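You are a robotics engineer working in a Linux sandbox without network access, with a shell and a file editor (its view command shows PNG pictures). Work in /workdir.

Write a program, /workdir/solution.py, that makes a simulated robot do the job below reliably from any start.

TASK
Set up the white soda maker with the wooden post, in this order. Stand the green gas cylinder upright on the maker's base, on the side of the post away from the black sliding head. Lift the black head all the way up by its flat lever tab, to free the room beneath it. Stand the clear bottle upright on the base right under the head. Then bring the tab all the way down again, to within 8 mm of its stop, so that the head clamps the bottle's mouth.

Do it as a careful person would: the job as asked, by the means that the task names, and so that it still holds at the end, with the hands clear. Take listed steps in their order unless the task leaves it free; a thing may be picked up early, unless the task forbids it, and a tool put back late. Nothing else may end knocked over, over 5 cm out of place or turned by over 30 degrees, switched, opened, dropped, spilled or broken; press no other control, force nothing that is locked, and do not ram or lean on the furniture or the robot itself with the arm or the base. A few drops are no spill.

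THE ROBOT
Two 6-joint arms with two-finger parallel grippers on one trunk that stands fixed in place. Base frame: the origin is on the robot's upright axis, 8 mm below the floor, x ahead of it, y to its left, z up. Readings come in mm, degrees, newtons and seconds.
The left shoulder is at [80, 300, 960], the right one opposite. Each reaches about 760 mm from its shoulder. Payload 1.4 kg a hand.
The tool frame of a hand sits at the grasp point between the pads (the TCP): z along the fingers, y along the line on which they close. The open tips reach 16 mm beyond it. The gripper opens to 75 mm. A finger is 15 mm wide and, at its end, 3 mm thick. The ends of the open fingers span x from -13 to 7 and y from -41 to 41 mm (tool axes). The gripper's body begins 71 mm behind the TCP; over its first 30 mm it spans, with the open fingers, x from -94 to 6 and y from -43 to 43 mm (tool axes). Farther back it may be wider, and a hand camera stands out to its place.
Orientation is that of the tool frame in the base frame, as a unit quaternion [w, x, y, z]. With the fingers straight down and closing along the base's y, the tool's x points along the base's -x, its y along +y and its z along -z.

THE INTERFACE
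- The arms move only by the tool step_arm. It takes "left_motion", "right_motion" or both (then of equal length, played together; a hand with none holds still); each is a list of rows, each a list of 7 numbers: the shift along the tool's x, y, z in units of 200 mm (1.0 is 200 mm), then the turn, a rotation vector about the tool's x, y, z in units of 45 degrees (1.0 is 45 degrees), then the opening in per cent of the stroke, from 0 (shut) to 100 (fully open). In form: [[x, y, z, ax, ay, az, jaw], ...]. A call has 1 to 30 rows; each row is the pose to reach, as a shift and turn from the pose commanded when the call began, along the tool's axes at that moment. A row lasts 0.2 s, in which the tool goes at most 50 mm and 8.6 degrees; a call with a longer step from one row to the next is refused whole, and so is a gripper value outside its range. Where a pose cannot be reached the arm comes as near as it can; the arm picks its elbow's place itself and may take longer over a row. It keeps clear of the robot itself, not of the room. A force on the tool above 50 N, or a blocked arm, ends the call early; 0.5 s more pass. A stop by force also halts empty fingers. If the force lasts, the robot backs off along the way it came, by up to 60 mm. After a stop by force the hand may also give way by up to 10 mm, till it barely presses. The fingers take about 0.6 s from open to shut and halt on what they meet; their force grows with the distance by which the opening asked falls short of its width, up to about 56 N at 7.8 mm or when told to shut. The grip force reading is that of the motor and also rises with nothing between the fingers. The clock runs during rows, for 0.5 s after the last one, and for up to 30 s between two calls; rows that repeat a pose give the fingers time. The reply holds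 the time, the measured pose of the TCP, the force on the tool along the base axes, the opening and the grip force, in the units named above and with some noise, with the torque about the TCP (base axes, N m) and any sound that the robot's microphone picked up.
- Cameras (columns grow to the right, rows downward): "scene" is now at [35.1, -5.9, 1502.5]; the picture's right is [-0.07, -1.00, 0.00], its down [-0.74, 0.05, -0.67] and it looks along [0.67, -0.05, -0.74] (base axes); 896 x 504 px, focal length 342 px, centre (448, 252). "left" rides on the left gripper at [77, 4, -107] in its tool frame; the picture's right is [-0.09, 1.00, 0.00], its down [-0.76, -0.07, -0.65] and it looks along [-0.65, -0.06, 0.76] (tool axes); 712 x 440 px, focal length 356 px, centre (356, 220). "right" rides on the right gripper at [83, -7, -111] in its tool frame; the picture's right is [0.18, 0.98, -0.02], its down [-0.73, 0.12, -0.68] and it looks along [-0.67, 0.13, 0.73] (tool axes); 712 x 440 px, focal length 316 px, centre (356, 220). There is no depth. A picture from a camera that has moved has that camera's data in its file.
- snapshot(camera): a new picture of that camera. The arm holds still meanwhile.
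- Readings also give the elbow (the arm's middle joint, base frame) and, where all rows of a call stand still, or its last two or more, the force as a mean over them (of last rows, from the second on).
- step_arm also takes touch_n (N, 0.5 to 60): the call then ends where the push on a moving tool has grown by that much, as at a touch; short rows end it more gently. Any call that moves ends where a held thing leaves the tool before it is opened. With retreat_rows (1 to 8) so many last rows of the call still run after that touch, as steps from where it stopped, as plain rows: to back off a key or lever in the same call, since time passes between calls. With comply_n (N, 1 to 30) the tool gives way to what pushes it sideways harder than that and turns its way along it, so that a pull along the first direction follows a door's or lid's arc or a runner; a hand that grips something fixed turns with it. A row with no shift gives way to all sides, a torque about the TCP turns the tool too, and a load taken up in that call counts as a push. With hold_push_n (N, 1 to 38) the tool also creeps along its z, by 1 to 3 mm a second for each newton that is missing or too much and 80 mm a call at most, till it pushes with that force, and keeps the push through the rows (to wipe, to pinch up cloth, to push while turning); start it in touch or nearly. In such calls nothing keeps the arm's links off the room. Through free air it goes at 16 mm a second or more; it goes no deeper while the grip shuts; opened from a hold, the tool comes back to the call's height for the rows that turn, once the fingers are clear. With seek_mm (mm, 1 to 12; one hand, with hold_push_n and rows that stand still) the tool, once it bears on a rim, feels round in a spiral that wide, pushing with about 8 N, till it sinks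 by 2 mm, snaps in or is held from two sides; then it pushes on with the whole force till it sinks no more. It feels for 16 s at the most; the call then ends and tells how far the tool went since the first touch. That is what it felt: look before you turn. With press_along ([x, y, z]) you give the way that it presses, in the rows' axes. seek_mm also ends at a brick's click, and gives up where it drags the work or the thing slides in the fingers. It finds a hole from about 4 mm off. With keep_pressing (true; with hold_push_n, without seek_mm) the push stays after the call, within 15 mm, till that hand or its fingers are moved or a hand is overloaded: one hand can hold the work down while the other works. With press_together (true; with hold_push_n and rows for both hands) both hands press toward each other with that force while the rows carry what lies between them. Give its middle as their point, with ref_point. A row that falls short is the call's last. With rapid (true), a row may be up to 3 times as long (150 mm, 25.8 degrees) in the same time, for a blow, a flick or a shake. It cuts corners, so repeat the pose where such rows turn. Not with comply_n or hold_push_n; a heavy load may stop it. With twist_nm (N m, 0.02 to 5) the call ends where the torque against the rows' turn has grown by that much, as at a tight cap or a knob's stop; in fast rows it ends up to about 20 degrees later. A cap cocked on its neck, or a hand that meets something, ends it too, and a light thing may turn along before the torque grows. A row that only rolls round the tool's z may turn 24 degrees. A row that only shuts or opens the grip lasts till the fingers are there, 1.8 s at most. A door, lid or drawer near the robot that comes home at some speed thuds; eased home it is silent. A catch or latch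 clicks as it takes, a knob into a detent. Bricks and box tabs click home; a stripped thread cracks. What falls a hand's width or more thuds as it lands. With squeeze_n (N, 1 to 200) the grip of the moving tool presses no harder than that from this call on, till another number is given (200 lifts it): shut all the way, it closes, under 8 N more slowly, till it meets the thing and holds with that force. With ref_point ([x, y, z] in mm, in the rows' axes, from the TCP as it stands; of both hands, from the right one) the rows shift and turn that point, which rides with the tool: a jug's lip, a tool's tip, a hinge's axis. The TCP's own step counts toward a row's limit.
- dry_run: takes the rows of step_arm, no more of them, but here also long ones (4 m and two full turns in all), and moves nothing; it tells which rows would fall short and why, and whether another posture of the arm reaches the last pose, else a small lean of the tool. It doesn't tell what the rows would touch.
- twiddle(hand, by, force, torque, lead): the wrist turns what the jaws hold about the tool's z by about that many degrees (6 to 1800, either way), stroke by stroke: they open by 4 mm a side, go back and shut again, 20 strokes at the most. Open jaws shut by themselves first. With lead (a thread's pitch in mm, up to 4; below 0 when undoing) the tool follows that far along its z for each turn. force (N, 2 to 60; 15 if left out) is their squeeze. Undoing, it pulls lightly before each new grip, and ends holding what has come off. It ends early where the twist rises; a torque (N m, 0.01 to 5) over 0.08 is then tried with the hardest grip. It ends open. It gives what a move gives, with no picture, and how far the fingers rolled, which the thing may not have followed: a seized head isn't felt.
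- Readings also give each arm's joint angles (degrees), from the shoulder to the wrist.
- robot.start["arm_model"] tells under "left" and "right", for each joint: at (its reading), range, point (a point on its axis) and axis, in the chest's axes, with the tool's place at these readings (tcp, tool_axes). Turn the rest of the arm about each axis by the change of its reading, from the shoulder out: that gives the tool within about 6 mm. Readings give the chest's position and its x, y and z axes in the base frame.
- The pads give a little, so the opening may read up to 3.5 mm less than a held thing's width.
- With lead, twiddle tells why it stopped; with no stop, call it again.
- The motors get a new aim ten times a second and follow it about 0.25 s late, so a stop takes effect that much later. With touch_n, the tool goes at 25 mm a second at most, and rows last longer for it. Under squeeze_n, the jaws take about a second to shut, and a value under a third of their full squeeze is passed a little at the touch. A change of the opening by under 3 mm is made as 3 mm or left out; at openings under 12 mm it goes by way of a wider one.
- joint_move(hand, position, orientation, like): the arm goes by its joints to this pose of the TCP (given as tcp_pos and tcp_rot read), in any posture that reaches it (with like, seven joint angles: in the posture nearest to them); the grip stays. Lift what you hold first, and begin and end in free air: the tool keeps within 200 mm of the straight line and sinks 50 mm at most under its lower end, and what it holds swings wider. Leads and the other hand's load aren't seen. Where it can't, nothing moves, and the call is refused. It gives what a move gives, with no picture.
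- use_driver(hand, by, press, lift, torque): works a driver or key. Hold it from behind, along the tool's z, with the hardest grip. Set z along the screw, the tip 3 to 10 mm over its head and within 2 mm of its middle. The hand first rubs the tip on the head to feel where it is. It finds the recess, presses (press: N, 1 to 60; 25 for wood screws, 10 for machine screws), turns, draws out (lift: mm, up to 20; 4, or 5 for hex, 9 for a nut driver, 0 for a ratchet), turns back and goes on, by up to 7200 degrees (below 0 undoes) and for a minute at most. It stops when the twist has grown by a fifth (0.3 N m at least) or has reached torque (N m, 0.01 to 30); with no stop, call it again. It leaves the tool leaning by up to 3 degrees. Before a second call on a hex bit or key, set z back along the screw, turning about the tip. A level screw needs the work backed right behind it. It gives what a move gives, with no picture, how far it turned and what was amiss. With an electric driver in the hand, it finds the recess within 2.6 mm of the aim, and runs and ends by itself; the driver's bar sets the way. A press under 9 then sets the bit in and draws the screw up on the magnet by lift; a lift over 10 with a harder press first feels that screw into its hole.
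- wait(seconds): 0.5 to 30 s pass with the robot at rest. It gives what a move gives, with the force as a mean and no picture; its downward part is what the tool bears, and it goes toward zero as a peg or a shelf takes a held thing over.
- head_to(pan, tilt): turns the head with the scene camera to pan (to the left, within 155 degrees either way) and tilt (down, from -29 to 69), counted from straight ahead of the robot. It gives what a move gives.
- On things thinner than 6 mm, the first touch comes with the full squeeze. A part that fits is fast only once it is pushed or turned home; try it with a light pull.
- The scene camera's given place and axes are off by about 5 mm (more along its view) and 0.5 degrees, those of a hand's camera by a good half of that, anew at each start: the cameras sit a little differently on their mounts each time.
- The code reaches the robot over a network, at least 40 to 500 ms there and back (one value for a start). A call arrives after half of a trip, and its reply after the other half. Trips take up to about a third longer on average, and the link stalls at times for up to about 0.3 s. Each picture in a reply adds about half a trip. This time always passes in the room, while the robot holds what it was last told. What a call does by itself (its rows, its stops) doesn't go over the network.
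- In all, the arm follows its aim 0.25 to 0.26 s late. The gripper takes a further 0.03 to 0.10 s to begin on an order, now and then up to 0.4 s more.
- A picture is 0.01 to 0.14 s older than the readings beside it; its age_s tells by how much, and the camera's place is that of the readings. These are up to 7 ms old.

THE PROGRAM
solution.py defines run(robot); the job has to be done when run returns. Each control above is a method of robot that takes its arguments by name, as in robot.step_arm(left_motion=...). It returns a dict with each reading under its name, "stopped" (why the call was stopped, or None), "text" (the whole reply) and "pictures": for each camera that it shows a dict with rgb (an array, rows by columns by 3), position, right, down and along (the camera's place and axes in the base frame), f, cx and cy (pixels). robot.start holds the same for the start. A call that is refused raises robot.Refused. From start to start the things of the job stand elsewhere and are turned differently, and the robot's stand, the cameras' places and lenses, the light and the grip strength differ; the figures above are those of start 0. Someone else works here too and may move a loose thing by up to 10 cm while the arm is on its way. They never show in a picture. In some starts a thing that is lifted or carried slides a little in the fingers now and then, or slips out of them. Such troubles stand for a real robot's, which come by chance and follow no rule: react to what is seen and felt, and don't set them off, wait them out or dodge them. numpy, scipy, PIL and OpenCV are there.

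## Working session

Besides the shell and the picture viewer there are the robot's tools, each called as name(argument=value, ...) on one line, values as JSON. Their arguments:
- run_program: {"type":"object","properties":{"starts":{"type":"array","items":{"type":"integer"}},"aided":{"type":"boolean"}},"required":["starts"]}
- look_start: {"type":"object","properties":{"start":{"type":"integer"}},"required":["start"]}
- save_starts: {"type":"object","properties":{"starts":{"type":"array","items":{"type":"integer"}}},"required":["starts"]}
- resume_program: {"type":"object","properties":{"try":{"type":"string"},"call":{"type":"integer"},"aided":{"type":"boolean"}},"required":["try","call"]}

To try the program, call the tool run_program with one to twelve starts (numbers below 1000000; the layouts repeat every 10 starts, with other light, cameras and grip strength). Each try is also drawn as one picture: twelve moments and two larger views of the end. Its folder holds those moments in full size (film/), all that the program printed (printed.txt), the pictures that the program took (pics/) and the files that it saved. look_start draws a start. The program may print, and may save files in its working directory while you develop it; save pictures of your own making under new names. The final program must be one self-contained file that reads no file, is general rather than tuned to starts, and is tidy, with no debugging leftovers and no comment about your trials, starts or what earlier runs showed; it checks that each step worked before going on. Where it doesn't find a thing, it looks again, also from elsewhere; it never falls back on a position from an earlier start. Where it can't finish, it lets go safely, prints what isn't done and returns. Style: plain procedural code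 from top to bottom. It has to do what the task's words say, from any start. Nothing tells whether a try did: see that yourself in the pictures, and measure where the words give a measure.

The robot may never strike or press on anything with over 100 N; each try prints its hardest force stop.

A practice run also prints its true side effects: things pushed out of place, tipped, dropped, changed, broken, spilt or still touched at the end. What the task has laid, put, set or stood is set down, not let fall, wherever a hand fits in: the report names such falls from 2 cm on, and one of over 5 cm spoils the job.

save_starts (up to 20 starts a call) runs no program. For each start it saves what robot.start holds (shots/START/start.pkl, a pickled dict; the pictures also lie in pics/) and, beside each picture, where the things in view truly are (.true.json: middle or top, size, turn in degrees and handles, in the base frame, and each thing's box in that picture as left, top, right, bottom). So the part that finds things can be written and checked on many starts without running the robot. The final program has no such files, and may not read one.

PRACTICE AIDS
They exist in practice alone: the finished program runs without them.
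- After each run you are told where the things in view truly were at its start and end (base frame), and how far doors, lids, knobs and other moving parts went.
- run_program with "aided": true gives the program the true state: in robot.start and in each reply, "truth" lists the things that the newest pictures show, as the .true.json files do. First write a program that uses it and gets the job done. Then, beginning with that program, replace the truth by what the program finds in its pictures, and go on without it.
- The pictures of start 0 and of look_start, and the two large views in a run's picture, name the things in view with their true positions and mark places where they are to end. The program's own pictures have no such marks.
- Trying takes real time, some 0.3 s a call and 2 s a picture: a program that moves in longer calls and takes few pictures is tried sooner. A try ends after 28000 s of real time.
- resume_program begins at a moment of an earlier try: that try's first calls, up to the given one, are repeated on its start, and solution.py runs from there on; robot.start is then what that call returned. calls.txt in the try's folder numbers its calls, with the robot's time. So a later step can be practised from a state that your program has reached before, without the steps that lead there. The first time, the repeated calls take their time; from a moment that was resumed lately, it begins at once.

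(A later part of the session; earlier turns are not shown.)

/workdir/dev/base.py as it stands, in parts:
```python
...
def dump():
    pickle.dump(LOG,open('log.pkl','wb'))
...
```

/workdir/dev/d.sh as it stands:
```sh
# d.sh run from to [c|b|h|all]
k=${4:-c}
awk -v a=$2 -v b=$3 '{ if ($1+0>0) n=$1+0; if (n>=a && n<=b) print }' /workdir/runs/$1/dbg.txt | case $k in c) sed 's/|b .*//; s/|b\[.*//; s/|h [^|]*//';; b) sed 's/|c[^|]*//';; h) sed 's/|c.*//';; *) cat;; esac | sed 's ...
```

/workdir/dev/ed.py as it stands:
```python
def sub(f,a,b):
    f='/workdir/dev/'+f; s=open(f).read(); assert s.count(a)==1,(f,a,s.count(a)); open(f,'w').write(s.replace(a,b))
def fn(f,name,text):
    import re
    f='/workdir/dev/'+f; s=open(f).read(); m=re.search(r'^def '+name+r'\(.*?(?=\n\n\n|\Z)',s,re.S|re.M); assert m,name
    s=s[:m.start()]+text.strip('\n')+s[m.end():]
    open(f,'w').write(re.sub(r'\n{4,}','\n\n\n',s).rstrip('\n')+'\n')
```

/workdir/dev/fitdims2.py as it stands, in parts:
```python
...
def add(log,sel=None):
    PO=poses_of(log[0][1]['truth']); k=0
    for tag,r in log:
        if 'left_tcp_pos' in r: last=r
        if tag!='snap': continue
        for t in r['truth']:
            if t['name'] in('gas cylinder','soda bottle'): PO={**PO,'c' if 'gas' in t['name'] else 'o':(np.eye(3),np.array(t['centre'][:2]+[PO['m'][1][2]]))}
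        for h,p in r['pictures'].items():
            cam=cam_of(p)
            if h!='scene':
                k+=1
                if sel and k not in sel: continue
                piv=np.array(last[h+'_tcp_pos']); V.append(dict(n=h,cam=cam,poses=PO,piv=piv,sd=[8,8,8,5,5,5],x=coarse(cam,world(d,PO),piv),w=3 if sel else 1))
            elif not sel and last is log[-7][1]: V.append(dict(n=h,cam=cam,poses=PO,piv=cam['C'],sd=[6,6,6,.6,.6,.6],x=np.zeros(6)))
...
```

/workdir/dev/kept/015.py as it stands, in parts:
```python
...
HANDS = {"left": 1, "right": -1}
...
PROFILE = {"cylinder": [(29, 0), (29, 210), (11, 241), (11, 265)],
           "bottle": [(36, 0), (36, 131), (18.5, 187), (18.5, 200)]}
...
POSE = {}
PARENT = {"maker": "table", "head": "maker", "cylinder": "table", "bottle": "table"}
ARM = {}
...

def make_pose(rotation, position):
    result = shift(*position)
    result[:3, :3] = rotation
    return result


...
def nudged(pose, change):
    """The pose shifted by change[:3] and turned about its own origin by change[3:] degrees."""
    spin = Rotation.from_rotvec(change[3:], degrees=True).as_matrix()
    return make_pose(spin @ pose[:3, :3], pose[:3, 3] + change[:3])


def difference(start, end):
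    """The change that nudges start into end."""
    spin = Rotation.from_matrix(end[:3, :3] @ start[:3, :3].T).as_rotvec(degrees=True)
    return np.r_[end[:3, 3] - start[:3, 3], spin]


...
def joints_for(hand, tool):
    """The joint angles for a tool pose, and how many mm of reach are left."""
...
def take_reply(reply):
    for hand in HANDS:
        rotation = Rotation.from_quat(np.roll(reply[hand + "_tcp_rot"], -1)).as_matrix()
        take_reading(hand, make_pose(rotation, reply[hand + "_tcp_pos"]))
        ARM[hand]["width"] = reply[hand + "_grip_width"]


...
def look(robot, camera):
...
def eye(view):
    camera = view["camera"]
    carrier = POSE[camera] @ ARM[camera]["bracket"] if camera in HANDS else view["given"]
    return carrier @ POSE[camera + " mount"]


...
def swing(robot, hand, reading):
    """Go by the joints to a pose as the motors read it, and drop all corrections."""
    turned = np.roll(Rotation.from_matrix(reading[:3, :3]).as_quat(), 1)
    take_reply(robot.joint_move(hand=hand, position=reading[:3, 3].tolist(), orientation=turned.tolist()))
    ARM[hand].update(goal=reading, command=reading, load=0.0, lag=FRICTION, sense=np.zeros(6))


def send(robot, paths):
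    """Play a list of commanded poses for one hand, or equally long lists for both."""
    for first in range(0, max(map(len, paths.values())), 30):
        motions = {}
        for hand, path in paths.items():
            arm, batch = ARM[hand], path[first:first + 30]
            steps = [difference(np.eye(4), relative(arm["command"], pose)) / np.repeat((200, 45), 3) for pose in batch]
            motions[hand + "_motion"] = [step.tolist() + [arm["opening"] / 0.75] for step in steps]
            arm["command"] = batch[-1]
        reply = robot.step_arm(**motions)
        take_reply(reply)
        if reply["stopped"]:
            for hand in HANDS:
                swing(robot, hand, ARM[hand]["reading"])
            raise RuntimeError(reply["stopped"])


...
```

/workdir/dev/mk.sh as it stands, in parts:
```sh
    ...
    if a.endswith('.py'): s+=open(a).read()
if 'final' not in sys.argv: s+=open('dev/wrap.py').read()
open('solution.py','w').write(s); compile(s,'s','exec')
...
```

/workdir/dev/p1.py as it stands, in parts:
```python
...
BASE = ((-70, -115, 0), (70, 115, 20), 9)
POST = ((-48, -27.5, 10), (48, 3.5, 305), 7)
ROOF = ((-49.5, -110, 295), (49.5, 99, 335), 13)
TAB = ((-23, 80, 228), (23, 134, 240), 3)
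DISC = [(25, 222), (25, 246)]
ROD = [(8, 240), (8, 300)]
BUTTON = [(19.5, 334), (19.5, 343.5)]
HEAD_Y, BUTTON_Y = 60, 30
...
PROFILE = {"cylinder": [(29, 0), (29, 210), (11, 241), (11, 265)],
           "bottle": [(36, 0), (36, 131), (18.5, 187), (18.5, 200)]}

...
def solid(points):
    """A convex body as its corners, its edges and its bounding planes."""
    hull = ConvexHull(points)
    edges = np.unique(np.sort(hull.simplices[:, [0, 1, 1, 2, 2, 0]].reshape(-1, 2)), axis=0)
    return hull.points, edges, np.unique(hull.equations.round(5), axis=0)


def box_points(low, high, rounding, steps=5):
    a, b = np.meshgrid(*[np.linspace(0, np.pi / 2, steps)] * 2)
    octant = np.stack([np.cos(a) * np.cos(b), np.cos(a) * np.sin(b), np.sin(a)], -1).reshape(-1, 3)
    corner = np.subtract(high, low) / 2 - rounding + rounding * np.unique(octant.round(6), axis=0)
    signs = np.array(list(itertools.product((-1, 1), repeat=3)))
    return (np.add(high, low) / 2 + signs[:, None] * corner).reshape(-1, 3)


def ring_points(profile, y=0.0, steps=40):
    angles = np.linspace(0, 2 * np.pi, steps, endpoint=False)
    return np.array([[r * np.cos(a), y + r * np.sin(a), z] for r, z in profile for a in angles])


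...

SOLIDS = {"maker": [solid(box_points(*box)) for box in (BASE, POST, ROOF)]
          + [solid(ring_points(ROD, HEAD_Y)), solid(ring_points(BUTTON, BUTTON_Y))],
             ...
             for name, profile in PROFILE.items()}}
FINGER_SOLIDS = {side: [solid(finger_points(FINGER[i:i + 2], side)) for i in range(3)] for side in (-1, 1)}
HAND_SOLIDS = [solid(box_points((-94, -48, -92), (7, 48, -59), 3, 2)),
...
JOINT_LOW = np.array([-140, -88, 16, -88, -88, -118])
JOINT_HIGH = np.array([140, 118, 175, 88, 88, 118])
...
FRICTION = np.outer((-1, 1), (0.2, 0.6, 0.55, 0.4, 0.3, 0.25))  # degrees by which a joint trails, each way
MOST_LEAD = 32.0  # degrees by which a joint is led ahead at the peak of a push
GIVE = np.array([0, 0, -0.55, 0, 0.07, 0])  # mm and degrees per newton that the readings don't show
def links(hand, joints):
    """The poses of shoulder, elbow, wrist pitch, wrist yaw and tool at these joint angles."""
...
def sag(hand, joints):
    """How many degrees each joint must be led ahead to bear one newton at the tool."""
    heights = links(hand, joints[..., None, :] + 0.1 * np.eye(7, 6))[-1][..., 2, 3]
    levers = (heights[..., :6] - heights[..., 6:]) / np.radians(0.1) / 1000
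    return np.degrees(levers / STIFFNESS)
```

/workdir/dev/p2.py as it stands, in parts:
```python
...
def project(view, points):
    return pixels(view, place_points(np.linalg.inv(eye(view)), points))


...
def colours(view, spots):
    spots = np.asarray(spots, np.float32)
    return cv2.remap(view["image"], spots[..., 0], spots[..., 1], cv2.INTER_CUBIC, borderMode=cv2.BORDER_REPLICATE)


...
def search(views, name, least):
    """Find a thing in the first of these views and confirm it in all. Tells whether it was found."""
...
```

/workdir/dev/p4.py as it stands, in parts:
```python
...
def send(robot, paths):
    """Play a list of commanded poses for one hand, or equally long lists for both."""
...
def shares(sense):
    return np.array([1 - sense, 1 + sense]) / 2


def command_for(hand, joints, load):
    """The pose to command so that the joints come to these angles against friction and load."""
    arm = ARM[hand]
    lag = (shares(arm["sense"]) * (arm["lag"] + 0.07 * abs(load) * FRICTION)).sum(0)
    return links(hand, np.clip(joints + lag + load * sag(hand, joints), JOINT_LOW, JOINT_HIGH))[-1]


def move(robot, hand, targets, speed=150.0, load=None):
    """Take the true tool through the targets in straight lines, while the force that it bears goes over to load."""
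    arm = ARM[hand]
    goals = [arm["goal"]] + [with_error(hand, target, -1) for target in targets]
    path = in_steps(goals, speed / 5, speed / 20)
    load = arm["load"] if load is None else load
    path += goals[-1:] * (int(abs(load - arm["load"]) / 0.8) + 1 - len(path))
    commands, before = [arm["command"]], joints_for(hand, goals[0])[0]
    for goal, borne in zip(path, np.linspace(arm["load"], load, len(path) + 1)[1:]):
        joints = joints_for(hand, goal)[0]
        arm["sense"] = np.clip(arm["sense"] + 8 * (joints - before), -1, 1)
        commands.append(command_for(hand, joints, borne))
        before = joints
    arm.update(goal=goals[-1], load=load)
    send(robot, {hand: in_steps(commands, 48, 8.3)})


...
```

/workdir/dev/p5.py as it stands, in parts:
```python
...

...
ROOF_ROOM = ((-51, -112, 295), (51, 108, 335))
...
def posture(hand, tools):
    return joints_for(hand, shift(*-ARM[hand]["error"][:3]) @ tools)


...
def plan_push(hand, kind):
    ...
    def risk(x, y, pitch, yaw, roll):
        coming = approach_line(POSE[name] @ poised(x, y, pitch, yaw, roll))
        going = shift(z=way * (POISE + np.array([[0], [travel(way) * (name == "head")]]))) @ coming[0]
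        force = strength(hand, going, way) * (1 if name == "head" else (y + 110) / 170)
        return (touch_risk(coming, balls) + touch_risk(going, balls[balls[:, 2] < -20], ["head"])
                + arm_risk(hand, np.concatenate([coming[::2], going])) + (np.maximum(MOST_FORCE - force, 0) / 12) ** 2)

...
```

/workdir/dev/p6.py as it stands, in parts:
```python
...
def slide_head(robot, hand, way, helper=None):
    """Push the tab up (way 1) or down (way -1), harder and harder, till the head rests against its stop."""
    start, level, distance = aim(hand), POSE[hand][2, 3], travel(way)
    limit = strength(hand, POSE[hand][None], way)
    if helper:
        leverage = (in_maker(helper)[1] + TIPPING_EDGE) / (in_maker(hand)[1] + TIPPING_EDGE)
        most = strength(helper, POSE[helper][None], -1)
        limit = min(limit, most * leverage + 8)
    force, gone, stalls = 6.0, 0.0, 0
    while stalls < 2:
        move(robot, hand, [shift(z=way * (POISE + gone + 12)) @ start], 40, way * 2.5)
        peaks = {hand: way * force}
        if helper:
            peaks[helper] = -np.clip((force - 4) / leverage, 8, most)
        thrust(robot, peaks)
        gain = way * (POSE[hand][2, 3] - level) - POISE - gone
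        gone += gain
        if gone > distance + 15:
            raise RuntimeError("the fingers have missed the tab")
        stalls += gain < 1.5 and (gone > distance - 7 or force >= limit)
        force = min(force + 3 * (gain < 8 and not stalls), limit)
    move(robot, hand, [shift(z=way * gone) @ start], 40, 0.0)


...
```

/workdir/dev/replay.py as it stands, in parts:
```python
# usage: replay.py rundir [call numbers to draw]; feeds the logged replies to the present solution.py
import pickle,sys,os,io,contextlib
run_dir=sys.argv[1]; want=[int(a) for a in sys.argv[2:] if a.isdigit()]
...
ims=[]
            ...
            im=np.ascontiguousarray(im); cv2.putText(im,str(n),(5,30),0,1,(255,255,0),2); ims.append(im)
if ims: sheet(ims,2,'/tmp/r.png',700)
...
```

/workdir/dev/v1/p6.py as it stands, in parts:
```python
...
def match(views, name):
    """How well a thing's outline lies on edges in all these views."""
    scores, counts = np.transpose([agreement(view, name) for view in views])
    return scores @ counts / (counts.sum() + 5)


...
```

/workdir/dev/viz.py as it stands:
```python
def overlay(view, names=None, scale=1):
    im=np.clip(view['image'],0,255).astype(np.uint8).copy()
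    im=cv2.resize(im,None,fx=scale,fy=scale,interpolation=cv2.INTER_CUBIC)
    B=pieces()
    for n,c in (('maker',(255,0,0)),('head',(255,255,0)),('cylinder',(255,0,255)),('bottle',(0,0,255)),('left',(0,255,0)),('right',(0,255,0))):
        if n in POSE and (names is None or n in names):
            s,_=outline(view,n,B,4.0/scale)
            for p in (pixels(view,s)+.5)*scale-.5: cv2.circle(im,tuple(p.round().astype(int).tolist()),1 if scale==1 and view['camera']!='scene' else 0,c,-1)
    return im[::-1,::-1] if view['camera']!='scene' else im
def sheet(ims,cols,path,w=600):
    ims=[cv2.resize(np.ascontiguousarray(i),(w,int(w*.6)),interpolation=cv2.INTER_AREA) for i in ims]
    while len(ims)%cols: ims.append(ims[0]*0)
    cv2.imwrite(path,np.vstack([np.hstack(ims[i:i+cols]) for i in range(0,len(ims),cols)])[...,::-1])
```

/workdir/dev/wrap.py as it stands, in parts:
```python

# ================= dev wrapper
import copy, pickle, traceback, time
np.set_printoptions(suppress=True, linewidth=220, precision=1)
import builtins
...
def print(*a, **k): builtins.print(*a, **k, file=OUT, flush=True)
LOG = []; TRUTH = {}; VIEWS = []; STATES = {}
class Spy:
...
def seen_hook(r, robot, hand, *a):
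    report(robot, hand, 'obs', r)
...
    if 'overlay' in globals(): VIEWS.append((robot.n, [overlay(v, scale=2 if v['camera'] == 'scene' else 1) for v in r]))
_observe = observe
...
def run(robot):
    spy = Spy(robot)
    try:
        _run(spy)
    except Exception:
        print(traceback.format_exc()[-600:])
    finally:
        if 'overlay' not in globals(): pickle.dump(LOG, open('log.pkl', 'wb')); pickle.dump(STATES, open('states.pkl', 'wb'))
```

```bash
cd /workdir; bash dev/d.sh 015_start10 75 400 b | sed 's/e\[[^]]*\]//' | grep -v way_to | cut -c1-150
```

```text
79 obs l  miss[2 2 -3] L0.0 w75 |m 83/73[3 -5 0 -1] |h 89/33 0.1 T0.0 |b 81/75[-75 189 0]0 d[1 0 0]0
 plan_push 0.12 [ -9 116 -8 -7 89]
82 obs l  miss[0 -2 1] L0.0 w0 |m 78/73[3 -5 0 -1] |h 90/81 -0.3 T0.0 |b 61/80[-78 188 0]0 d[-3 -1 0]0
85 obs l  miss[-1 1 2] L0.0 w0 |m 78/64[3 -5 0 -1] |h 90/57 -0.1 T0.0 |b 54/78[-78 189 0]0 d[-3 -1 0]0
88 obs l  miss[-1 0 1] L0.0 w0 |m 77/59[4 -5 0 -1] |h 89/74 -0.9 T0.0 |b 46/81[-80 189 0]0 d[-5 0 0]0
== poise ('right', 'steady') 120.0
95 obs r  miss[0 -2 -3] L0.0 w69 |m 77/77[4 -5 0 -1] |h 89/47 -0.5 T0.0 |b 44/34[-79 188 0]0 d[-4 -1 0]0
 plan_push 0.23 [-50 52 23 26 86]
98 obs r  miss[-1 1 0] L0.0 w0 |m 78/87[3 -5 0 -1] |h 89/35 -0.1 T0.0 |b 42/54[-75 187 0]0 d[0 -2 0]0
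101 obs r  miss[-1 -1 1] L0.0 w0 |m 77/89[4 -5 0 0] |h 90/0 0.3 T0.0 |b 43/88[-73 189 0]0 d[2 -1 0]0
104 obs r  miss[0 -1 2] L0.0 w0 |m 78/97[3 -5 0 -1] |h 89/99 0.2 T0.0 |b 40/90[-75 189 0]0 d[0 0 0]0
110 obs l  miss[0 0 2] L0.0 w0 |m 76/73[3 -5 0 -1] |h 89/53 0.5 T0.0 |b 49/89[-78 188 0]0 d[-4 -1 0]0
116 thrust l 6 [-10.1 117 226.2] r -8 [-51.5 53.4 21.8]
118 thrust l 9 [-10.1 116.9 226.6] r -8 [-51.4 53.3 21.9]
120 thrust l 12 [ -9.7 116.9 226.2] r -12 [-51.2 53.4 21.5]
122 thrust l 15 [ -8.9 117.3 226.5] r -16 [-51.1 53.6 21.8]
124 thrust l 18 [ -8.8 117.4 226.6] r -20 [-51.2 53.1 21.9]
126 thrust l 21 [ -9.2 117.3 231 ] r -25 [-51.5 53.4 21.7]
128 STOPPED stopped in row 12 (right hand): the arm was blocked (hand on something outside); the commanded pose is now the measured one
Could not lift the head: stopped in row 12 (right hand): the arm was blocked (hand on something outside); the commanded pose is now the measured one.
152 survey |m[2 -5 0 0] |h 23.6 T23.0 |b[-62 189 0]0 d[6 1 0]0
 plan_push 0.10 [ -9 117 -10 -16 89]
 plan_push 0.10 [-50 59 39 9 -90]
 plan_push 0.25 [ -7 114 -9 -25 96]
 plan_push 0.10 [-50 94 31 -10 90]
== poise ('left', 'lift') 227.3
156 obs l  miss[0 1 -3] L0.0 w0 |m 85/69[3 -5 0 0] |h 85/42 23.0 T23.0 |b 81/73[-65 188 0]0 d[3 1 0]0
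 plan_push 0.10 [ -9 114 -10 -16 90]
159 obs l  miss[1 -1 0] L0.0 w0 |m 81/65[2 -6 0 0] |h 85/64 22.9 T23.0 |b 63/92[-68 188 0]0 d[0 1 0]0
162 obs l  miss[0 0 1] L0.0 w0 |m 81/71[2 -6 0 0] |h 84/64 22.8 T23.0 |b 49/78[-69 190 0]0 d[-1 3 0]0
165 obs l  miss[-1 0 1] L0.0 w0 |m 81/61[2 -6 0 0] |h 80/64 22.5 T23.0 |b 37/84[-68 191 0]0 d[1 4 0]0
== poise ('right', 'steady') 257.8
170 obs r  miss[1 -2 -3] L0.0 w0 |m 81/78[2 -6 0 0] |h 87/26 23.1 T23.0 |b 47/37[-63 188 0]0 d[5 1 0]0
 plan_push 0.18 [-50 73 25 21 85]
173 obs r  miss[1 0 0] L0.0 w0 |m 79/92[2 -6 0 1] |h 87/0 23.7 T23.0 |b 34/76[-62 189 0]0 d[6 2 0]0
176 obs r  miss[0 -1 1] L0.0 w0 |m 79/97[2 -6 0 0] |h 85/99 23.4 T23.0 |b 53/86[-64 188 0]0 d[4 1 0]0
179 obs r  miss[-1 -1 1] L0.0 w0 |m 79/97[2 -6 0 0] |h 85/0 23.3 T23.0 |b 54/93[-64 189 0]0 d[4 2 0]0
184 obs l  miss[0 0 0] L0.0 w0 |m 79/59[3 -6 0 0] |h 83/72 22.2 T22.9 |b 33/86[-68 189 0]0 d[0 2 0]0
188 thrust l 6 [ -6.7 113.7 248.9] r -8 [-53 74.7 22 ]
190 thrust l 9 [ -6.6 113.1 248.5] r -8 [-52.8 74.5 22 ]
192 thrust l 12 [ -6 113.5 249.1] r -10 [-52.5 74.7 22 ]
194 thrust l 15 [ -5.6 113.8 249.6] r -14 [-52.5 74.9 22 ]
196 thrust l 18 [ -5.7 113.3 254.5] r -18 [-52.4 75 21.7]
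198 thrust l 21 [ -5.9 112.6 262.4] r -22 [-52 75.3 21.8]
200 STOPPED stopped in row 13 (right hand): the arm was blocked (hand on something outside); the commanded pose is now the measured one
Could not lift the head: stopped in row 13 (right hand): the arm was blocked (hand on something outside); the commanded pose is now the measured one.
224 survey |m[2 -6 0 0] |h 44.6 T44.0 |b[-63 185 0]0 d[5 1 0]0
== stand bottle 361.7
 plan_stand 0.07 [191 -9 -16 -12 10]
 plan_stand 0.08 [191 -10 2 -10 9]
228 obs l  miss[2 2 -3] L0.0 w0 |m 83/65[2 -6 0 0] |h 76/20 44.1 T44.0 |b 81/72[-65 185 0]0 d[3 1 0]0
 plan_stand 0.08 [191 -9 -19 -11 11]
231 obs l  miss[0 1 -3] L0.0 w75 |m 82/64[2 -6 0 -1] |h 76/72 43.8 T44.0 |b 70/70[-68 184 0]0 d[0 0 0]0
234 obs l  miss[1 0 1] L0.0 w75 |m 82/65[2 -6 0 -1] |h 76/58 43.9 T44.0 |b 54/66[-65 183 0]0 d[3 -1 0]0
237 obs l  miss[0 -1 0] L0.0 w75 |m 84/61[2 -7 0 0] |h 75/63 44.1 T44.0 |b 46/84[-74 186 0]0 d[-6 2 0]0
243 heave [ 8 20] True L0.8 z203 F [-2.3, 0.6, -2.9]
245 obs l  miss[1 0 1] L0.8 w40 |m 83/68[2 -7 0 0] |h 77/63 44.1 T44.0 |b 43/87[-70 184 5]3 d[-8 4 -6]0
249 obs l  miss[1 0 -1] L0.8 w40 |m 80/80[1 -6 0 0] |h 70/66 44.2 T44.0 |b 0/80[-113 79 32]1 d[0 -1 -5]3
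258 obs l  miss[-1 0 1] L0.8 w40 |m 79/76[2 -6 0 0] |h 72/62 43.9 T44.0 |b 7/76[-70 71 30]1 d[0 -2 -5]4
267 obs l  miss[-1 0 0] L0.8 w40 |m 79/73[2 -6 0 0] |h 68/82 45.0 T44.0 |b 24/81[-5 62 21]1 d[-1 0 -6]5
274 obs l  miss[1 -1 -3] L0.0 w60 |m 78/80[1 -6 0 1] |h 76/78 44.7 T43.9 |b 62/66[3 67 20]0 d[4 1 0]0
 plan_push 0.10 [ -7 124 5 -54 -92]
 plan_push 4.06 [ -7 123 -4 -10 110]
== poise ('left', 'lower') 429.6
276 obs l  miss[1 -1 -3] L0.0 w60 |m 79/81[2 -7 0 1] |h 81/77 44.4 T43.9 |b 59/63[3 67 20]0 d[4 1 0]0
 plan_push 0.10 [ -5 124 7 -53 -91]
279 obs l  miss[1 0 -1] L0.0 w0 |m 83/74[2 -6 0 0] |h 78/66 43.9 T43.9 |b 79/70[0 66 20]0 d[1 0 0]0
282 obs l  miss[-1 0 0] L0.0 w0 |m 83/68[2 -6 0 0] |h 78/76 43.8 T43.9 |b 79/70[0 66 20]0 d[1 0 0]0
285 obs l  miss[0 -1 1] L0.0 w0 |m 84/62[2 -6 0 0] |h 82/87 44.2 T43.9 |b 77/68[0 66 20]0 d[1 0 0]0
288 thrust l -6 [ -4.2 123.5 287.7]
290 thrust l -9 [ -4.4 124.3 287.3]
292 thrust l -12 [ -4.5 123.9 287.2]
294 thrust l -15 [ -4.8 123.7 287.1]
296 thrust l -18 [ -4.8 123.7 286.8]
298 thrust l -21 [ -4.5 123.9 271.8]
300 thrust l -21 [ -4.2 125.2 258.2]
302 thrust l -21 [ -4.9 124.3 244.5]
304 thrust l -21 [ -4.6 124.9 243.8]
306 thrust l -21 [ -5.2 124.2 243.6]
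310 obs l  miss[1 1 -4] L0.0 w0 |m 83/70[2 -6 0 0] |h 90/75 -0.3 T0.0 |b 83/64[0 66 20]0 d[2 0 0]0
```

```bash
cd /workdir; export OMP_NUM_THREADS=1 OPENBLAS_NUM_THREADS=1; python3 - <<'P'
s=open('dev/wrap.py').read()
s=s.replace("""    if 'overlay' in globals(): VIEWS""","""    STATES[robot.n] = copy.deepcopy((POSE, ARM, PARENT, TRUTH))
    if 'overlay' in globals(): VIEWS""").replace("import pickle,","import copy, pickle,").replace("VIEWS = []","VIEWS = []; STATES = {}").replace("pickle.dump(LOG, open('log.pkl', 'wb'))","pickle.dump(LOG, open('log.pkl', 'wb')); pickle.dump(STATES, open('states.pkl', 'wb'))")
open('dev/wrap.py','w').write(s)
k=open('dev/kept/015.py').read(); k=k[:k.index('\n\n# ================= dev wrapper')]+s; open('dev/kept/015.py','w').write(k)
r=open('dev/replay.py').read()
if 'states' not in r: open('dev/replay.py','w').write(r+"if not os.path.exists(run_dir+'/states.pkl'): pickle.dump(STATES,open(run_dir+'/states.pkl','wb'))\n")
P
cat > dev/lib.py <<'P'
import pickle,glob,time,sys,types,copy
exec(''.join(open(f'/workdir/dev/p{i}.py').read() for i in range(1,7))+open('/workdir/dev/viz.py').read())
np.set_printoptions(suppress=True,linewidth=200,precision=1)
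def load_run(r): return pickle.load(open(f'/workdir/runs/{r}/log.pkl','rb')),pickle.load(open(f'/workdir/runs/{r}/states.pkl','rb'))
def restore(L,S,n):
    p,a,par,T=copy.deepcopy(S[n]); POSE.clear(); POSE.update(p); ARM.update(a); PARENT.update(par)
    ok=[e for e in L if not isinstance(e[2],str)]
    V=[look(types.SimpleNamespace(snapshot=lambda camera,r=e[2]:r),e[1]['camera']) for e in ok[n-1:n+1]]
    return V,T
P
cat > dev/show.py <<'P'
exec(open('/workdir/dev/lib.py').read())
L,S=load_run(sys.argv[1]); ims=[]
for a in sys.argv[2:]:
    n=int(a.rstrip('hs')); V,T=restore(L,S,n)
    for v in V:
        sc=v['camera']=='scene'
        if a[-1]==('h' if sc else 's'): continue
        im=overlay(v,scale=2 if sc else 1); im=np.ascontiguousarray(im[200:800,400:1400] if sc else im); cv2.putText(im,str(n),(5,30),0,1,(255,255,0),2); ims.append(im)
sheet(ims,2,'/tmp/r.png',720)
P
python3 dev/replay.py runs/015_start10; python3 dev/show.py 015_start10 231h 234h 237h 245h 267h 274h
python3 - <<'P'
exec(open('/workdir/dev/lib.py').read())
L,S=load_run('015_start10')
def pose(r,h): return make_pose(Rotation.from_quat(np.roll(r[h+'_tcp_rot'],-1)).as_matrix(),r[h+'_tcp_pos'])
C={h:pose(L[0][2],h) for h in HANDS}
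for n,(name,kw,r) in enumerate(L):
    if name=='joint_move': h=kw['hand']; C[h]=make_pose(Rotation.from_quat(np.roll(kw['orientation'],-1)).as_matrix(),kw['position'])
    if name=='step_arm':
        for h in HANDS:
            if h+'_motion' in kw:
                P=[C[h]@nudged(np.eye(4),np.array(row[:6])*np.repeat((200,45),3)) for row in kw[h+'_motion']]; C[h]=P[-1]
                if n in (126,128,198,200): print(n,h,joints_for(h,P[11])[0]-joints_for(h,pose(prev,h))[0],difference(pose(prev,h),P[11]))
    if 'left_tcp_pos' in r: prev=r
P
```

```text
126 left [ -0.3 -11.   -7.8 -20.7   5.1   6.2] [-78.3  36.  223.8 -13.6 -33.4  -2.5]
126 right [ 0.4 12.3  8.3 27.6  5.3 -6.2] [-144.7  -63.1 -245.5  -23.2   40.7    1. ]
128 left [ -0.3 -12.5  -9.2 -22.3   5.4   6.7] [-96.4  46.6 249.1 -15.4 -37.3  -2.2]
128 right [ 0.4 14.5  9.6 32.7  6.2 -7.1] [-181.2  -78.9 -272.8  -27.2   48.     1.7]
198 left [  0.4 -11.3  -8.3 -22.8   4.2   6.1] [-101.1   54.2  241.5  -14.3  -37.3   -0.4]
198 right [ 0.3 10.8  6.9 26.2  3.9 -5.2] [-125.6  -63.7 -224.   -22.9   36.5    1. ]
200 left [  0.5 -12.8  -9.2 -26.2   4.9   6.8] [-125.2   67.3  267.1  -16.3  -42.4   -0.2]
200 right [ 0.3 12.6  8.5 30.1  4.5 -6.1] [-157.6  -79.6 -250.9  -26.7   42.7    1.8]
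```

View /tmp/r.png

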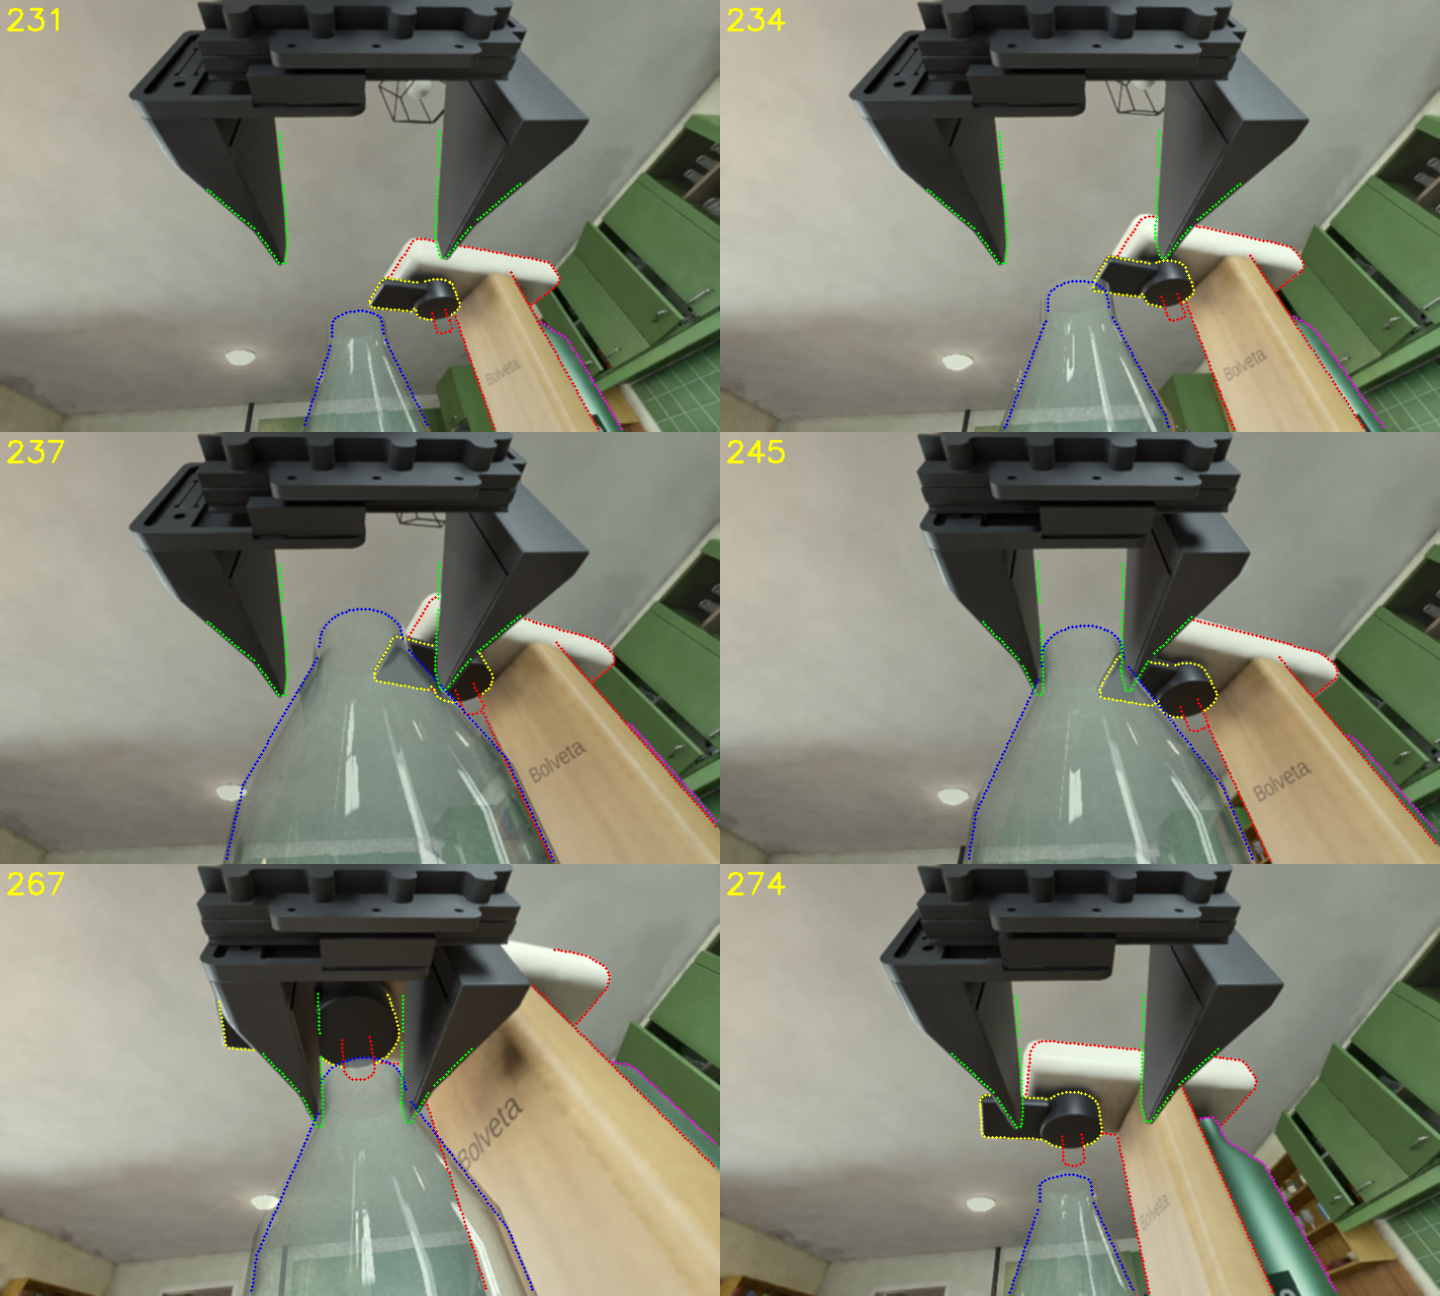

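```bash
cd /workdir; export OMP_NUM_THREADS=1 OPENBLAS_NUM_THREADS=1; python3 - <<'P'
exec(open('/workdir/dev/lib.py').read())
L,S=load_run('015_start10'); ims=[]
for n,k in ((79,1),(82,1),(159,1),(234,1),(279,1),(285,1),(228,0)):
    V,T=restore(L,S,n); v=V[k]; c=eye(v)[:3,3]; b=POSE['bottle'][:3,3]; d=b-c; D=np.hypot(*d[:2]); u=np.r_[d[:2]/D,0]; w=np.array([u[1],-u[0],0])
    r,z=np.meshgrid(np.arange(-44,44,.36),np.arange(215,-15,-.36))
    pts=b+r[...,None]*w*np.sqrt(1-(r/D)**2)[...,None]-(r*r/D)[...,None]*u+z[...,None]*np.array([0,0,1])
    im=colours(v,project(v,pts.reshape(-1,3)).reshape(r.shape+(2,))); im=np.clip((im-im.mean())*2+128,0,255).astype(np.uint8)
    R,Z=np.transpose(PROFILE['bottle'])
    for zz in range(0,201,5):
        for s in(-1,1): cv2.circle(im,(int((44+s*np.interp(zz,Z,R))/.36),int((215-zz)/.36)),1,(255,0,0),-1)
    print(n,'D %.0f camz %.0f'%(D,-d[2])); ims.append(im)
cv2.imwrite('/tmp/b.png',np.hstack(ims)[...,::-1])
P
```

```text
79 D 440 camz 218
82 D 157 camz 206
159 D 155 camz 223
234 D 164 camz 93
279 D 289 camz 292
285 D 182 camz 288
228 D 586 camz 631
```

View /tmp/b.png

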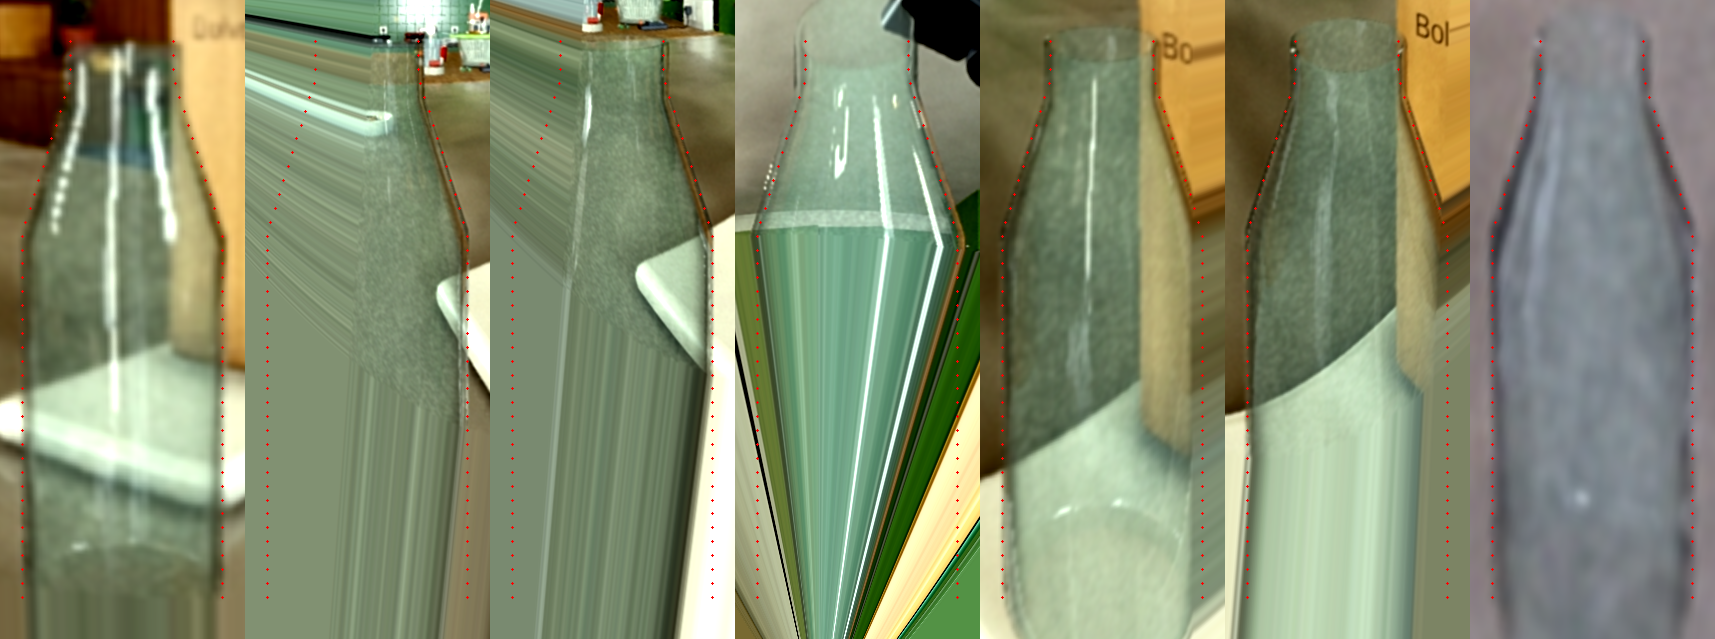

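```bash
cd /workdir/dev; export OMP_NUM_THREADS=1 OPENBLAS_NUM_THREADS=1; python3 - <<'P'
from ed import *
sub('p1.py','''[(36, 0), (36, 131), (18.5, 187), (18.5, 200)]}''','''[(31, 0), (35, 9), (35.5, 28), (33, 68), (36.3, 125), (20, 180), (20.3, 200)]}''')
sub('p1.py','ROD = [(8, 240), (8, 300)]','ROD = [(8, 240), (8, 290)]')
s=open('p1.py').read(); a=s.index('SOLIDS = {"maker"'); b=s.index('FINGER_SOLIDS')
s=s[:a]+'''def round_solids(profile, y=0.0):
    """A round thing, cut into convex bodies where its profile bends outward."""
    radii, heights = np.transpose(profile)
    cuts = [0, *np.nonzero(np.diff(np.diff(radii) / np.diff(heights)) > 0)[0] + 1, len(profile)]
    return [solid(ring_points(profile[first:last + 1], y)) for first, last in zip(cuts, cuts[1:])]


SOLIDS = {"maker": [solid(box_points(*box)) for box in (BASE, POST, ROOF)] + round_solids(BUTTON, BUTTON_Y),
          "head": [solid(box_points(*TAB))] + round_solids(DISC, HEAD_Y) + round_solids(ROD, HEAD_Y),
          **{name: round_solids(profile) for name, profile in PROFILE.items()}}
'''+s[b:]
s=s.replace('MOST_LEAD = 32.0','MOST_LEAD = 27.0')
open('p1.py','w').write(s)
fn('p4.py','command_for','')
sub('p4.py','''        commands.append(command_for(hand, joints, borne))
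''','''        lag = (shares(arm["sense"]) * (arm["lag"] + 0.07 * abs(borne) * FRICTION)).sum(0)
        commands.append(links(hand, np.clip(joints + lag + borne * sag(hand, joints), JOINT_LOW, JOINT_HIGH))[-1])
''')
fn('p4.py','thrust','''
def strength(hand, joints, way):
    """How hard the arm can push up (way 1) or down (way -1) at these joint angles."""
    lead = way * sag(hand, joints)
    room = np.where(lead > 0, JOINT_HIGH - joints, joints - JOINT_LOW).clip(2, MOST_LEAD)
    return np.minimum((room / (abs(lead) + 1e-6)).min(-1), MOST_FORCE)


def thrust(robot, peaks):
    """Let the upward force of each given hand swell to its peak and ebb again."""
    swell = np.minimum(np.arange(1, 29), np.arange(27, -1, -1)).clip(0, 12)[:, None] / 12
    paths = {}
    for hand, peak in peaks.items():
        joints, way = ARM[hand]["joints"], np.sign(peak)
        pushing = joints + way * min(abs(peak), strength(hand, joints, way)) * sag(hand, joints)
        paths[hand] = links(hand, joints_for(hand, ARM[hand]["command"])[0] * (1 - swell) + pushing * swell)[-1]
    send(robot, paths)
''')
fn('p5.py','strength','')
sub('p5.py','strength(hand, going, way) *','strength(hand, posture(hand, going)[0], way).min(0) *')
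sub('p5.py','STAND_OFF, CARRY_HEIGHT, POISE, MOST_FORCE = 110, 12, 12, 30','STAND_OFF, CARRY_HEIGHT, POISE = 110, 12, 12')
sub('p1.py','MOST_LEAD = 27.0  # degrees by which a joint is led ahead at the peak of a push','MOST_FORCE, MOST_LEAD = 30.0, 27.0  # the peak of a push, in newtons and in degrees of lead at any joint')
sub('p6.py','strength(hand, POSE[hand][None], way)','strength(hand, ARM[hand]["joints"], way)')
sub('p6.py','strength(helper, POSE[helper][None], -1)','strength(helper, ARM[helper]["joints"], -1)')
P
cd ..; cat > dev/sum.py <<'P'
import pickle,glob,sys,re,numpy as np
for d in sorted(glob.glob(f'/workdir/runs/{sys.argv[1]}_*'),key=lambda d:int(d.split('start')[-1])):
    t=open(d+'/dbg.txt').read(); L=t.split('\n')
    F=[int(m.group(1)) for l in L for m in [re.match(r'\d+ thrust \w (-?\d+)',l)] if m]
    obs=[l for l in L if ' obs ' in l or 'survey' in l]
    print(d.split('start')[-1],'F up %d down %d'%(max(F+[0]),min(F+[0])),re.sub(r' \d+/\d+','',obs[-1][obs[-1].index('|h'):]) if obs else '',' '.join(''.join(x[0] for x in m) for m in re.findall(r"poise \('(\w+)', '(\w+)'",t)))
    n=0
    for l in L:
        if re.match(r'\d+ ',l): n=l.split()[0]
        if re.search('Could|REFUSED|Error|SOUND|Not done',l): print('   ',n,l[:150])
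P
bash dev/mk.sh
```

```text
(no output)
```

run_program(starts=[4,6,7,8,9], aided=true)

```text
start 4: the program ran to its end; ended at 394 s after 282 calls; force stops 0; side effects: none; picture: runs/016_start4/film.png
truly, at the start (base frame, mm): gas cylinder middle [638.0, -397.0, 1004.0], turned 74.0 degrees; soda maker gas cylinder bay top [687.0, -277.0, 892.0], turned 176.0 degrees; soda maker sealing head middle [697.0, -128.0, 1106.0], slid to 44.0 (shut 0.0, open 44.0); soda bottle middle [595.0, 38.0, 972.0], turned 24.0 degrees; soda maker bottle stand top [695.0, -147.0, 892.0], turned 176.0 degrees
truly, at the end (base frame, mm): gas cylinder middle [690.0, -277.0, 1025.0], turned 109.0 degrees; soda maker gas cylinder bay top [687.0, -277.0, 892.0], turned 176.0 degrees; soda maker sealing head middle [697.0, -128.0, 1106.0], slid to 44.0 (shut 0.0, open 44.0); soda bottle middle [595.0, 38.0, 972.0], turned 24.0 degrees; soda maker bottle stand top [695.0, -147.0, 892.0], turned 176.0 degrees
truly, parts that move: soda maker sealing head slides from 0 (shut) to 44 (open) mm: 44 at the start, 44 to 44 on the way, 44 at the end; soda maker gas button slides from 0 (shut) to 6 (open) mm: -0 at the start, -0 to -0 on the way, -0 at the end

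start 6: the program ran to its end; ended at 512 s after 295 calls; force stops 1, the hardest at 58 N; side effects: the hand isn't clear of soda maker head; picture: runs/016_start6/film.png
truly, at the start (base frame, mm): gas cylinder middle [638.0, -476.0, 1009.0], turned -72.0 degrees; soda maker gas cylinder bay top [663.0, -271.0, 896.0], turned 176.0 degrees; soda maker sealing head middle [673.0, -122.0, 1110.0], slid to 44.0 (shut 0.0, open 44.0); soda bottle middle [520.0, -21.0, 976.0], turned -134.0 degrees; soda maker bottle stand top [672.0, -141.0, 896.0], turned 176.0 degrees; soda maker middle [667.0, -201.0, 1044.0], turned 176.0 degrees; soda maker gas button middle [670.0, -171.0, 1216.0], slid to -0.0 (shut 0.0, open 6.0)
truly, at the end (base frame, mm): gas cylinder middle [666.0, -271.0, 1029.0], turned -31.0 degrees; soda maker gas cylinder bay top [663.0, -269.0, 896.0], turned 177.0 degrees; soda maker sealing head middle [671.0, -120.0, 1111.0], slid to 43.5 (shut 0.0, open 44.0); soda bottle middle [679.0, -138.0, 996.0], turned -149.0 degrees; soda maker bottle stand top [670.0, -139.0, 896.0], turned 177.0 degrees; soda maker middle [667.0, -199.0, 1044.0], turned 177.0 degrees; soda maker gas button middle [668.0, -169.0, 1216.0], slid to -0.0 (shut 0.0, open 6.0); tin of ravioli middle [773.0, 47.0, 935.0], turned 168.0 degrees
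truly, parts that move: soda maker sealing head slides from 0 (shut) to 44 (open) mm: 44 at the start, -0 to 44 on the way, 43.5 at the end; soda maker gas button slides from 0 (shut) to 6 (open) mm: -0 at the start, -0 to -0 on the way, -0 at the end

start 7: the program ran to its end; ended at 509 s after 329 calls; force stops 0; side effects: none; picture: runs/016_start7/film.png
truly, at the start (base frame, mm): gas cylinder middle [676.0, -291.0, 1018.0], turned -83.0 degrees; soda maker gas cylinder bay top [708.0, -195.0, 906.0], turned -170.0 degrees; soda maker sealing head middle [681.0, -48.0, 1120.0], slid to 44.0 (shut 0.0, open 44.0); soda bottle middle [516.0, 8.0, 986.0], turned 13.0 degrees; soda maker bottle stand top [685.0, -67.0, 906.0], turned -170.0 degrees; can of chickpeas middle [523.0, -228.0, 941.0], turned -106.0 degrees; tin of sauerkraut middle [812.0, 172.0, 945.0], turned -136.0 degrees
truly, at the end (base frame, mm): gas cylinder middle [713.0, -198.0, 1038.0], turned -67.0 degrees; soda maker gas cylinder bay top [709.0, -195.0, 906.0], turned -171.0 degrees; soda maker sealing head middle [685.0, -48.0, 1120.0], slid to 44.0 (shut 0.0, open 44.0); soda bottle middle [703.0, -67.0, 1006.0], turned -1.0 degrees; soda maker bottle stand top [688.0, -67.0, 906.0], turned -171.0 degrees; can of chickpeas middle [523.0, -228.0, 941.0], turned -106.0 degrees
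truly, parts that move: soda maker sealing head slides from 0 (shut) to 44 (open) mm: 44 at the start, -0 to 44 on the way, 44 at the end; soda maker gas button slides from 0 (shut) to 6 (open) mm: -0 at the start, -0 to -0 on the way, -0 at the end

start 8: the program ran to its end; ended at 468 s after 294 calls; force stops 0; side effects: none; picture: runs/016_start8/film.png
truly, at the start (base frame, mm): gas cylinder middle [613.0, -166.0, 1018.0], turned -65.0 degrees; soda maker gas cylinder bay top [674.0, 24.0, 906.0], turned -174.0 degrees; soda maker sealing head middle [660.0, 172.0, 1120.0], slid to 44.0 (shut 0.0, open 44.0); soda bottle middle [500.0, 212.0, 986.0], turned 176.0 degrees; soda maker bottle stand top [662.0, 153.0, 906.0], turned -174.0 degrees; tin of beetroot middle [770.0, -254.0, 941.0], turned 155.0 degrees; muscade spice jar middle [719.0, 323.0, 932.0], turned -137.0 degrees
truly, at the end (base frame, mm): gas cylinder middle [679.0, 22.0, 1038.0], turned -48.0 degrees; soda maker gas cylinder bay top [676.0, 26.0, 906.0], turned -177.0 degrees; soda maker sealing head middle [667.0, 175.0, 1120.0], slid to 44.0 (shut 0.0, open 44.0); soda bottle middle [673.0, 156.0, 1006.0], turned 175.0 degrees; soda maker bottle stand top [668.0, 156.0, 906.0], turned -177.0 degrees
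truly, parts that move: soda maker sealing head slides from 0 (shut) to 44 (open) mm: 44 at the start, -0 to 44 on the way, 44 at the end; soda maker gas button slides from 0 (shut) to 6 (open) mm: -0 at the start, -0 to -0 on the way, -0 at the end

start 9: the program ran to its end; ended at 464 s after 322 calls; force stops 0; side effects: none; picture: runs/016_start9/film.png
truly, at the start (base frame, mm): gas cylinder middle [585.0, -247.0, 1013.0], turned -11.0 degrees; soda maker gas cylinder bay top [720.0, 12.0, 901.0], turned -179.0 degrees; soda maker sealing head middle [717.0, 161.0, 1115.0], slid to 44.0 (shut 0.0, open 44.0); soda bottle middle [645.0, 314.0, 981.0], turned 94.0 degrees; soda maker bottle stand top [717.0, 142.0, 901.0], turned -179.0 degrees; tin of tomatoes middle [742.0, -255.0, 936.0], turned 34.0 degrees; soda maker middle [719.0, 82.0, 1048.0], turned -179.0 degrees
truly, at the end (base frame, mm): gas cylinder middle [724.0, 8.0, 1033.0], turned 4.0 degrees; soda maker gas cylinder bay top [721.0, 12.0, 901.0], turned -179.0 degrees; soda maker sealing head middle [717.0, 161.0, 1116.0], slid to 42.6 (shut 0.0, open 44.0); soda bottle middle [645.0, 314.0, 981.0], turned 94.0 degrees; soda maker bottle stand top [717.0, 142.0, 901.0], turned -179.0 degrees
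truly, parts that move: soda maker sealing head slides from 0 (shut) to 44 (open) mm: 44 at the start, 42.5 to 44 on the way, 42.6 at the end; soda maker gas button slides from 0 (shut) to 6 (open) mm: -0 at the start, -0 to -0 on the way, -0 at the end
```

```bash
cd /workdir; python3 dev/sum.py 016
```

```text
4 F up 0 down 0 |h 0.3 T0.0 |c[2 -69 20]0 d[-2 1 0]0 |b[-111 238 0]0 d[2 1 0]0 rl ls rl ls rl ls rl ls rl ls
    96 Could not lift the head: the left hand has no room at the maker.
    141 Could not lift the head: the left hand has no room at the maker.
    182 Could not lift the head: the left hand has no room at the maker.
    221 Could not lift the head: the left hand has no clear way.
    261 Could not lift the head: the left hand has no room at the maker.
6 F up 24 down -18 |h 0.1 T0.0 |c[2 -71 20]0 d[-1 1 -1]0 |b[5 61 20]0 d[-4 -1 0]0 ll rs rl rl ls
    292 Could not lift the head: stopped in row 28 (left hand): the force on the tool passed its limit at 58 N (the readings are from after the stop); the com
    292     raise RuntimeError(f"the {hand} hand has no clear way")
    292 RuntimeError: the left hand has no clear way
7 F up 27 down -18 |h 0.9 T0.0 |c[4 -73 20]0 d[1 0 0]0 |b[12 55 20]0 d[-2 -2 0]0 ll rs rl
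    222 Could not stand the bottle under the head: stopped in row 6 (right hand): the held thing left the tool; the commanded pose is now the measured one.
8 F up 24 down -21 |h -0.2 T0.0 |c[2 -75 20]0 d[-1 0 0]0 |b[3 60 20]0 d[-1 0 0]0 ll rs ll
9 F up 21 down 0 |h 0.9 T1.4 |c[2 -74 20]0 d[-3 0 0]0 |b[-72 232 0]0 d[-3 -2 0]0 ll rs ll rs ll rs ll rs ll rs
    98 Could not lift the head: the right hand has no room at the maker.
    139 Could not lift the head: the right hand has no room at the maker.
    222 Could not lift the head: the head is 44 mm short of its stop.
    261 Could not lift the head: the right hand has no room at the maker.
    301 Could not lift the head: the right hand has no room at the maker.
```

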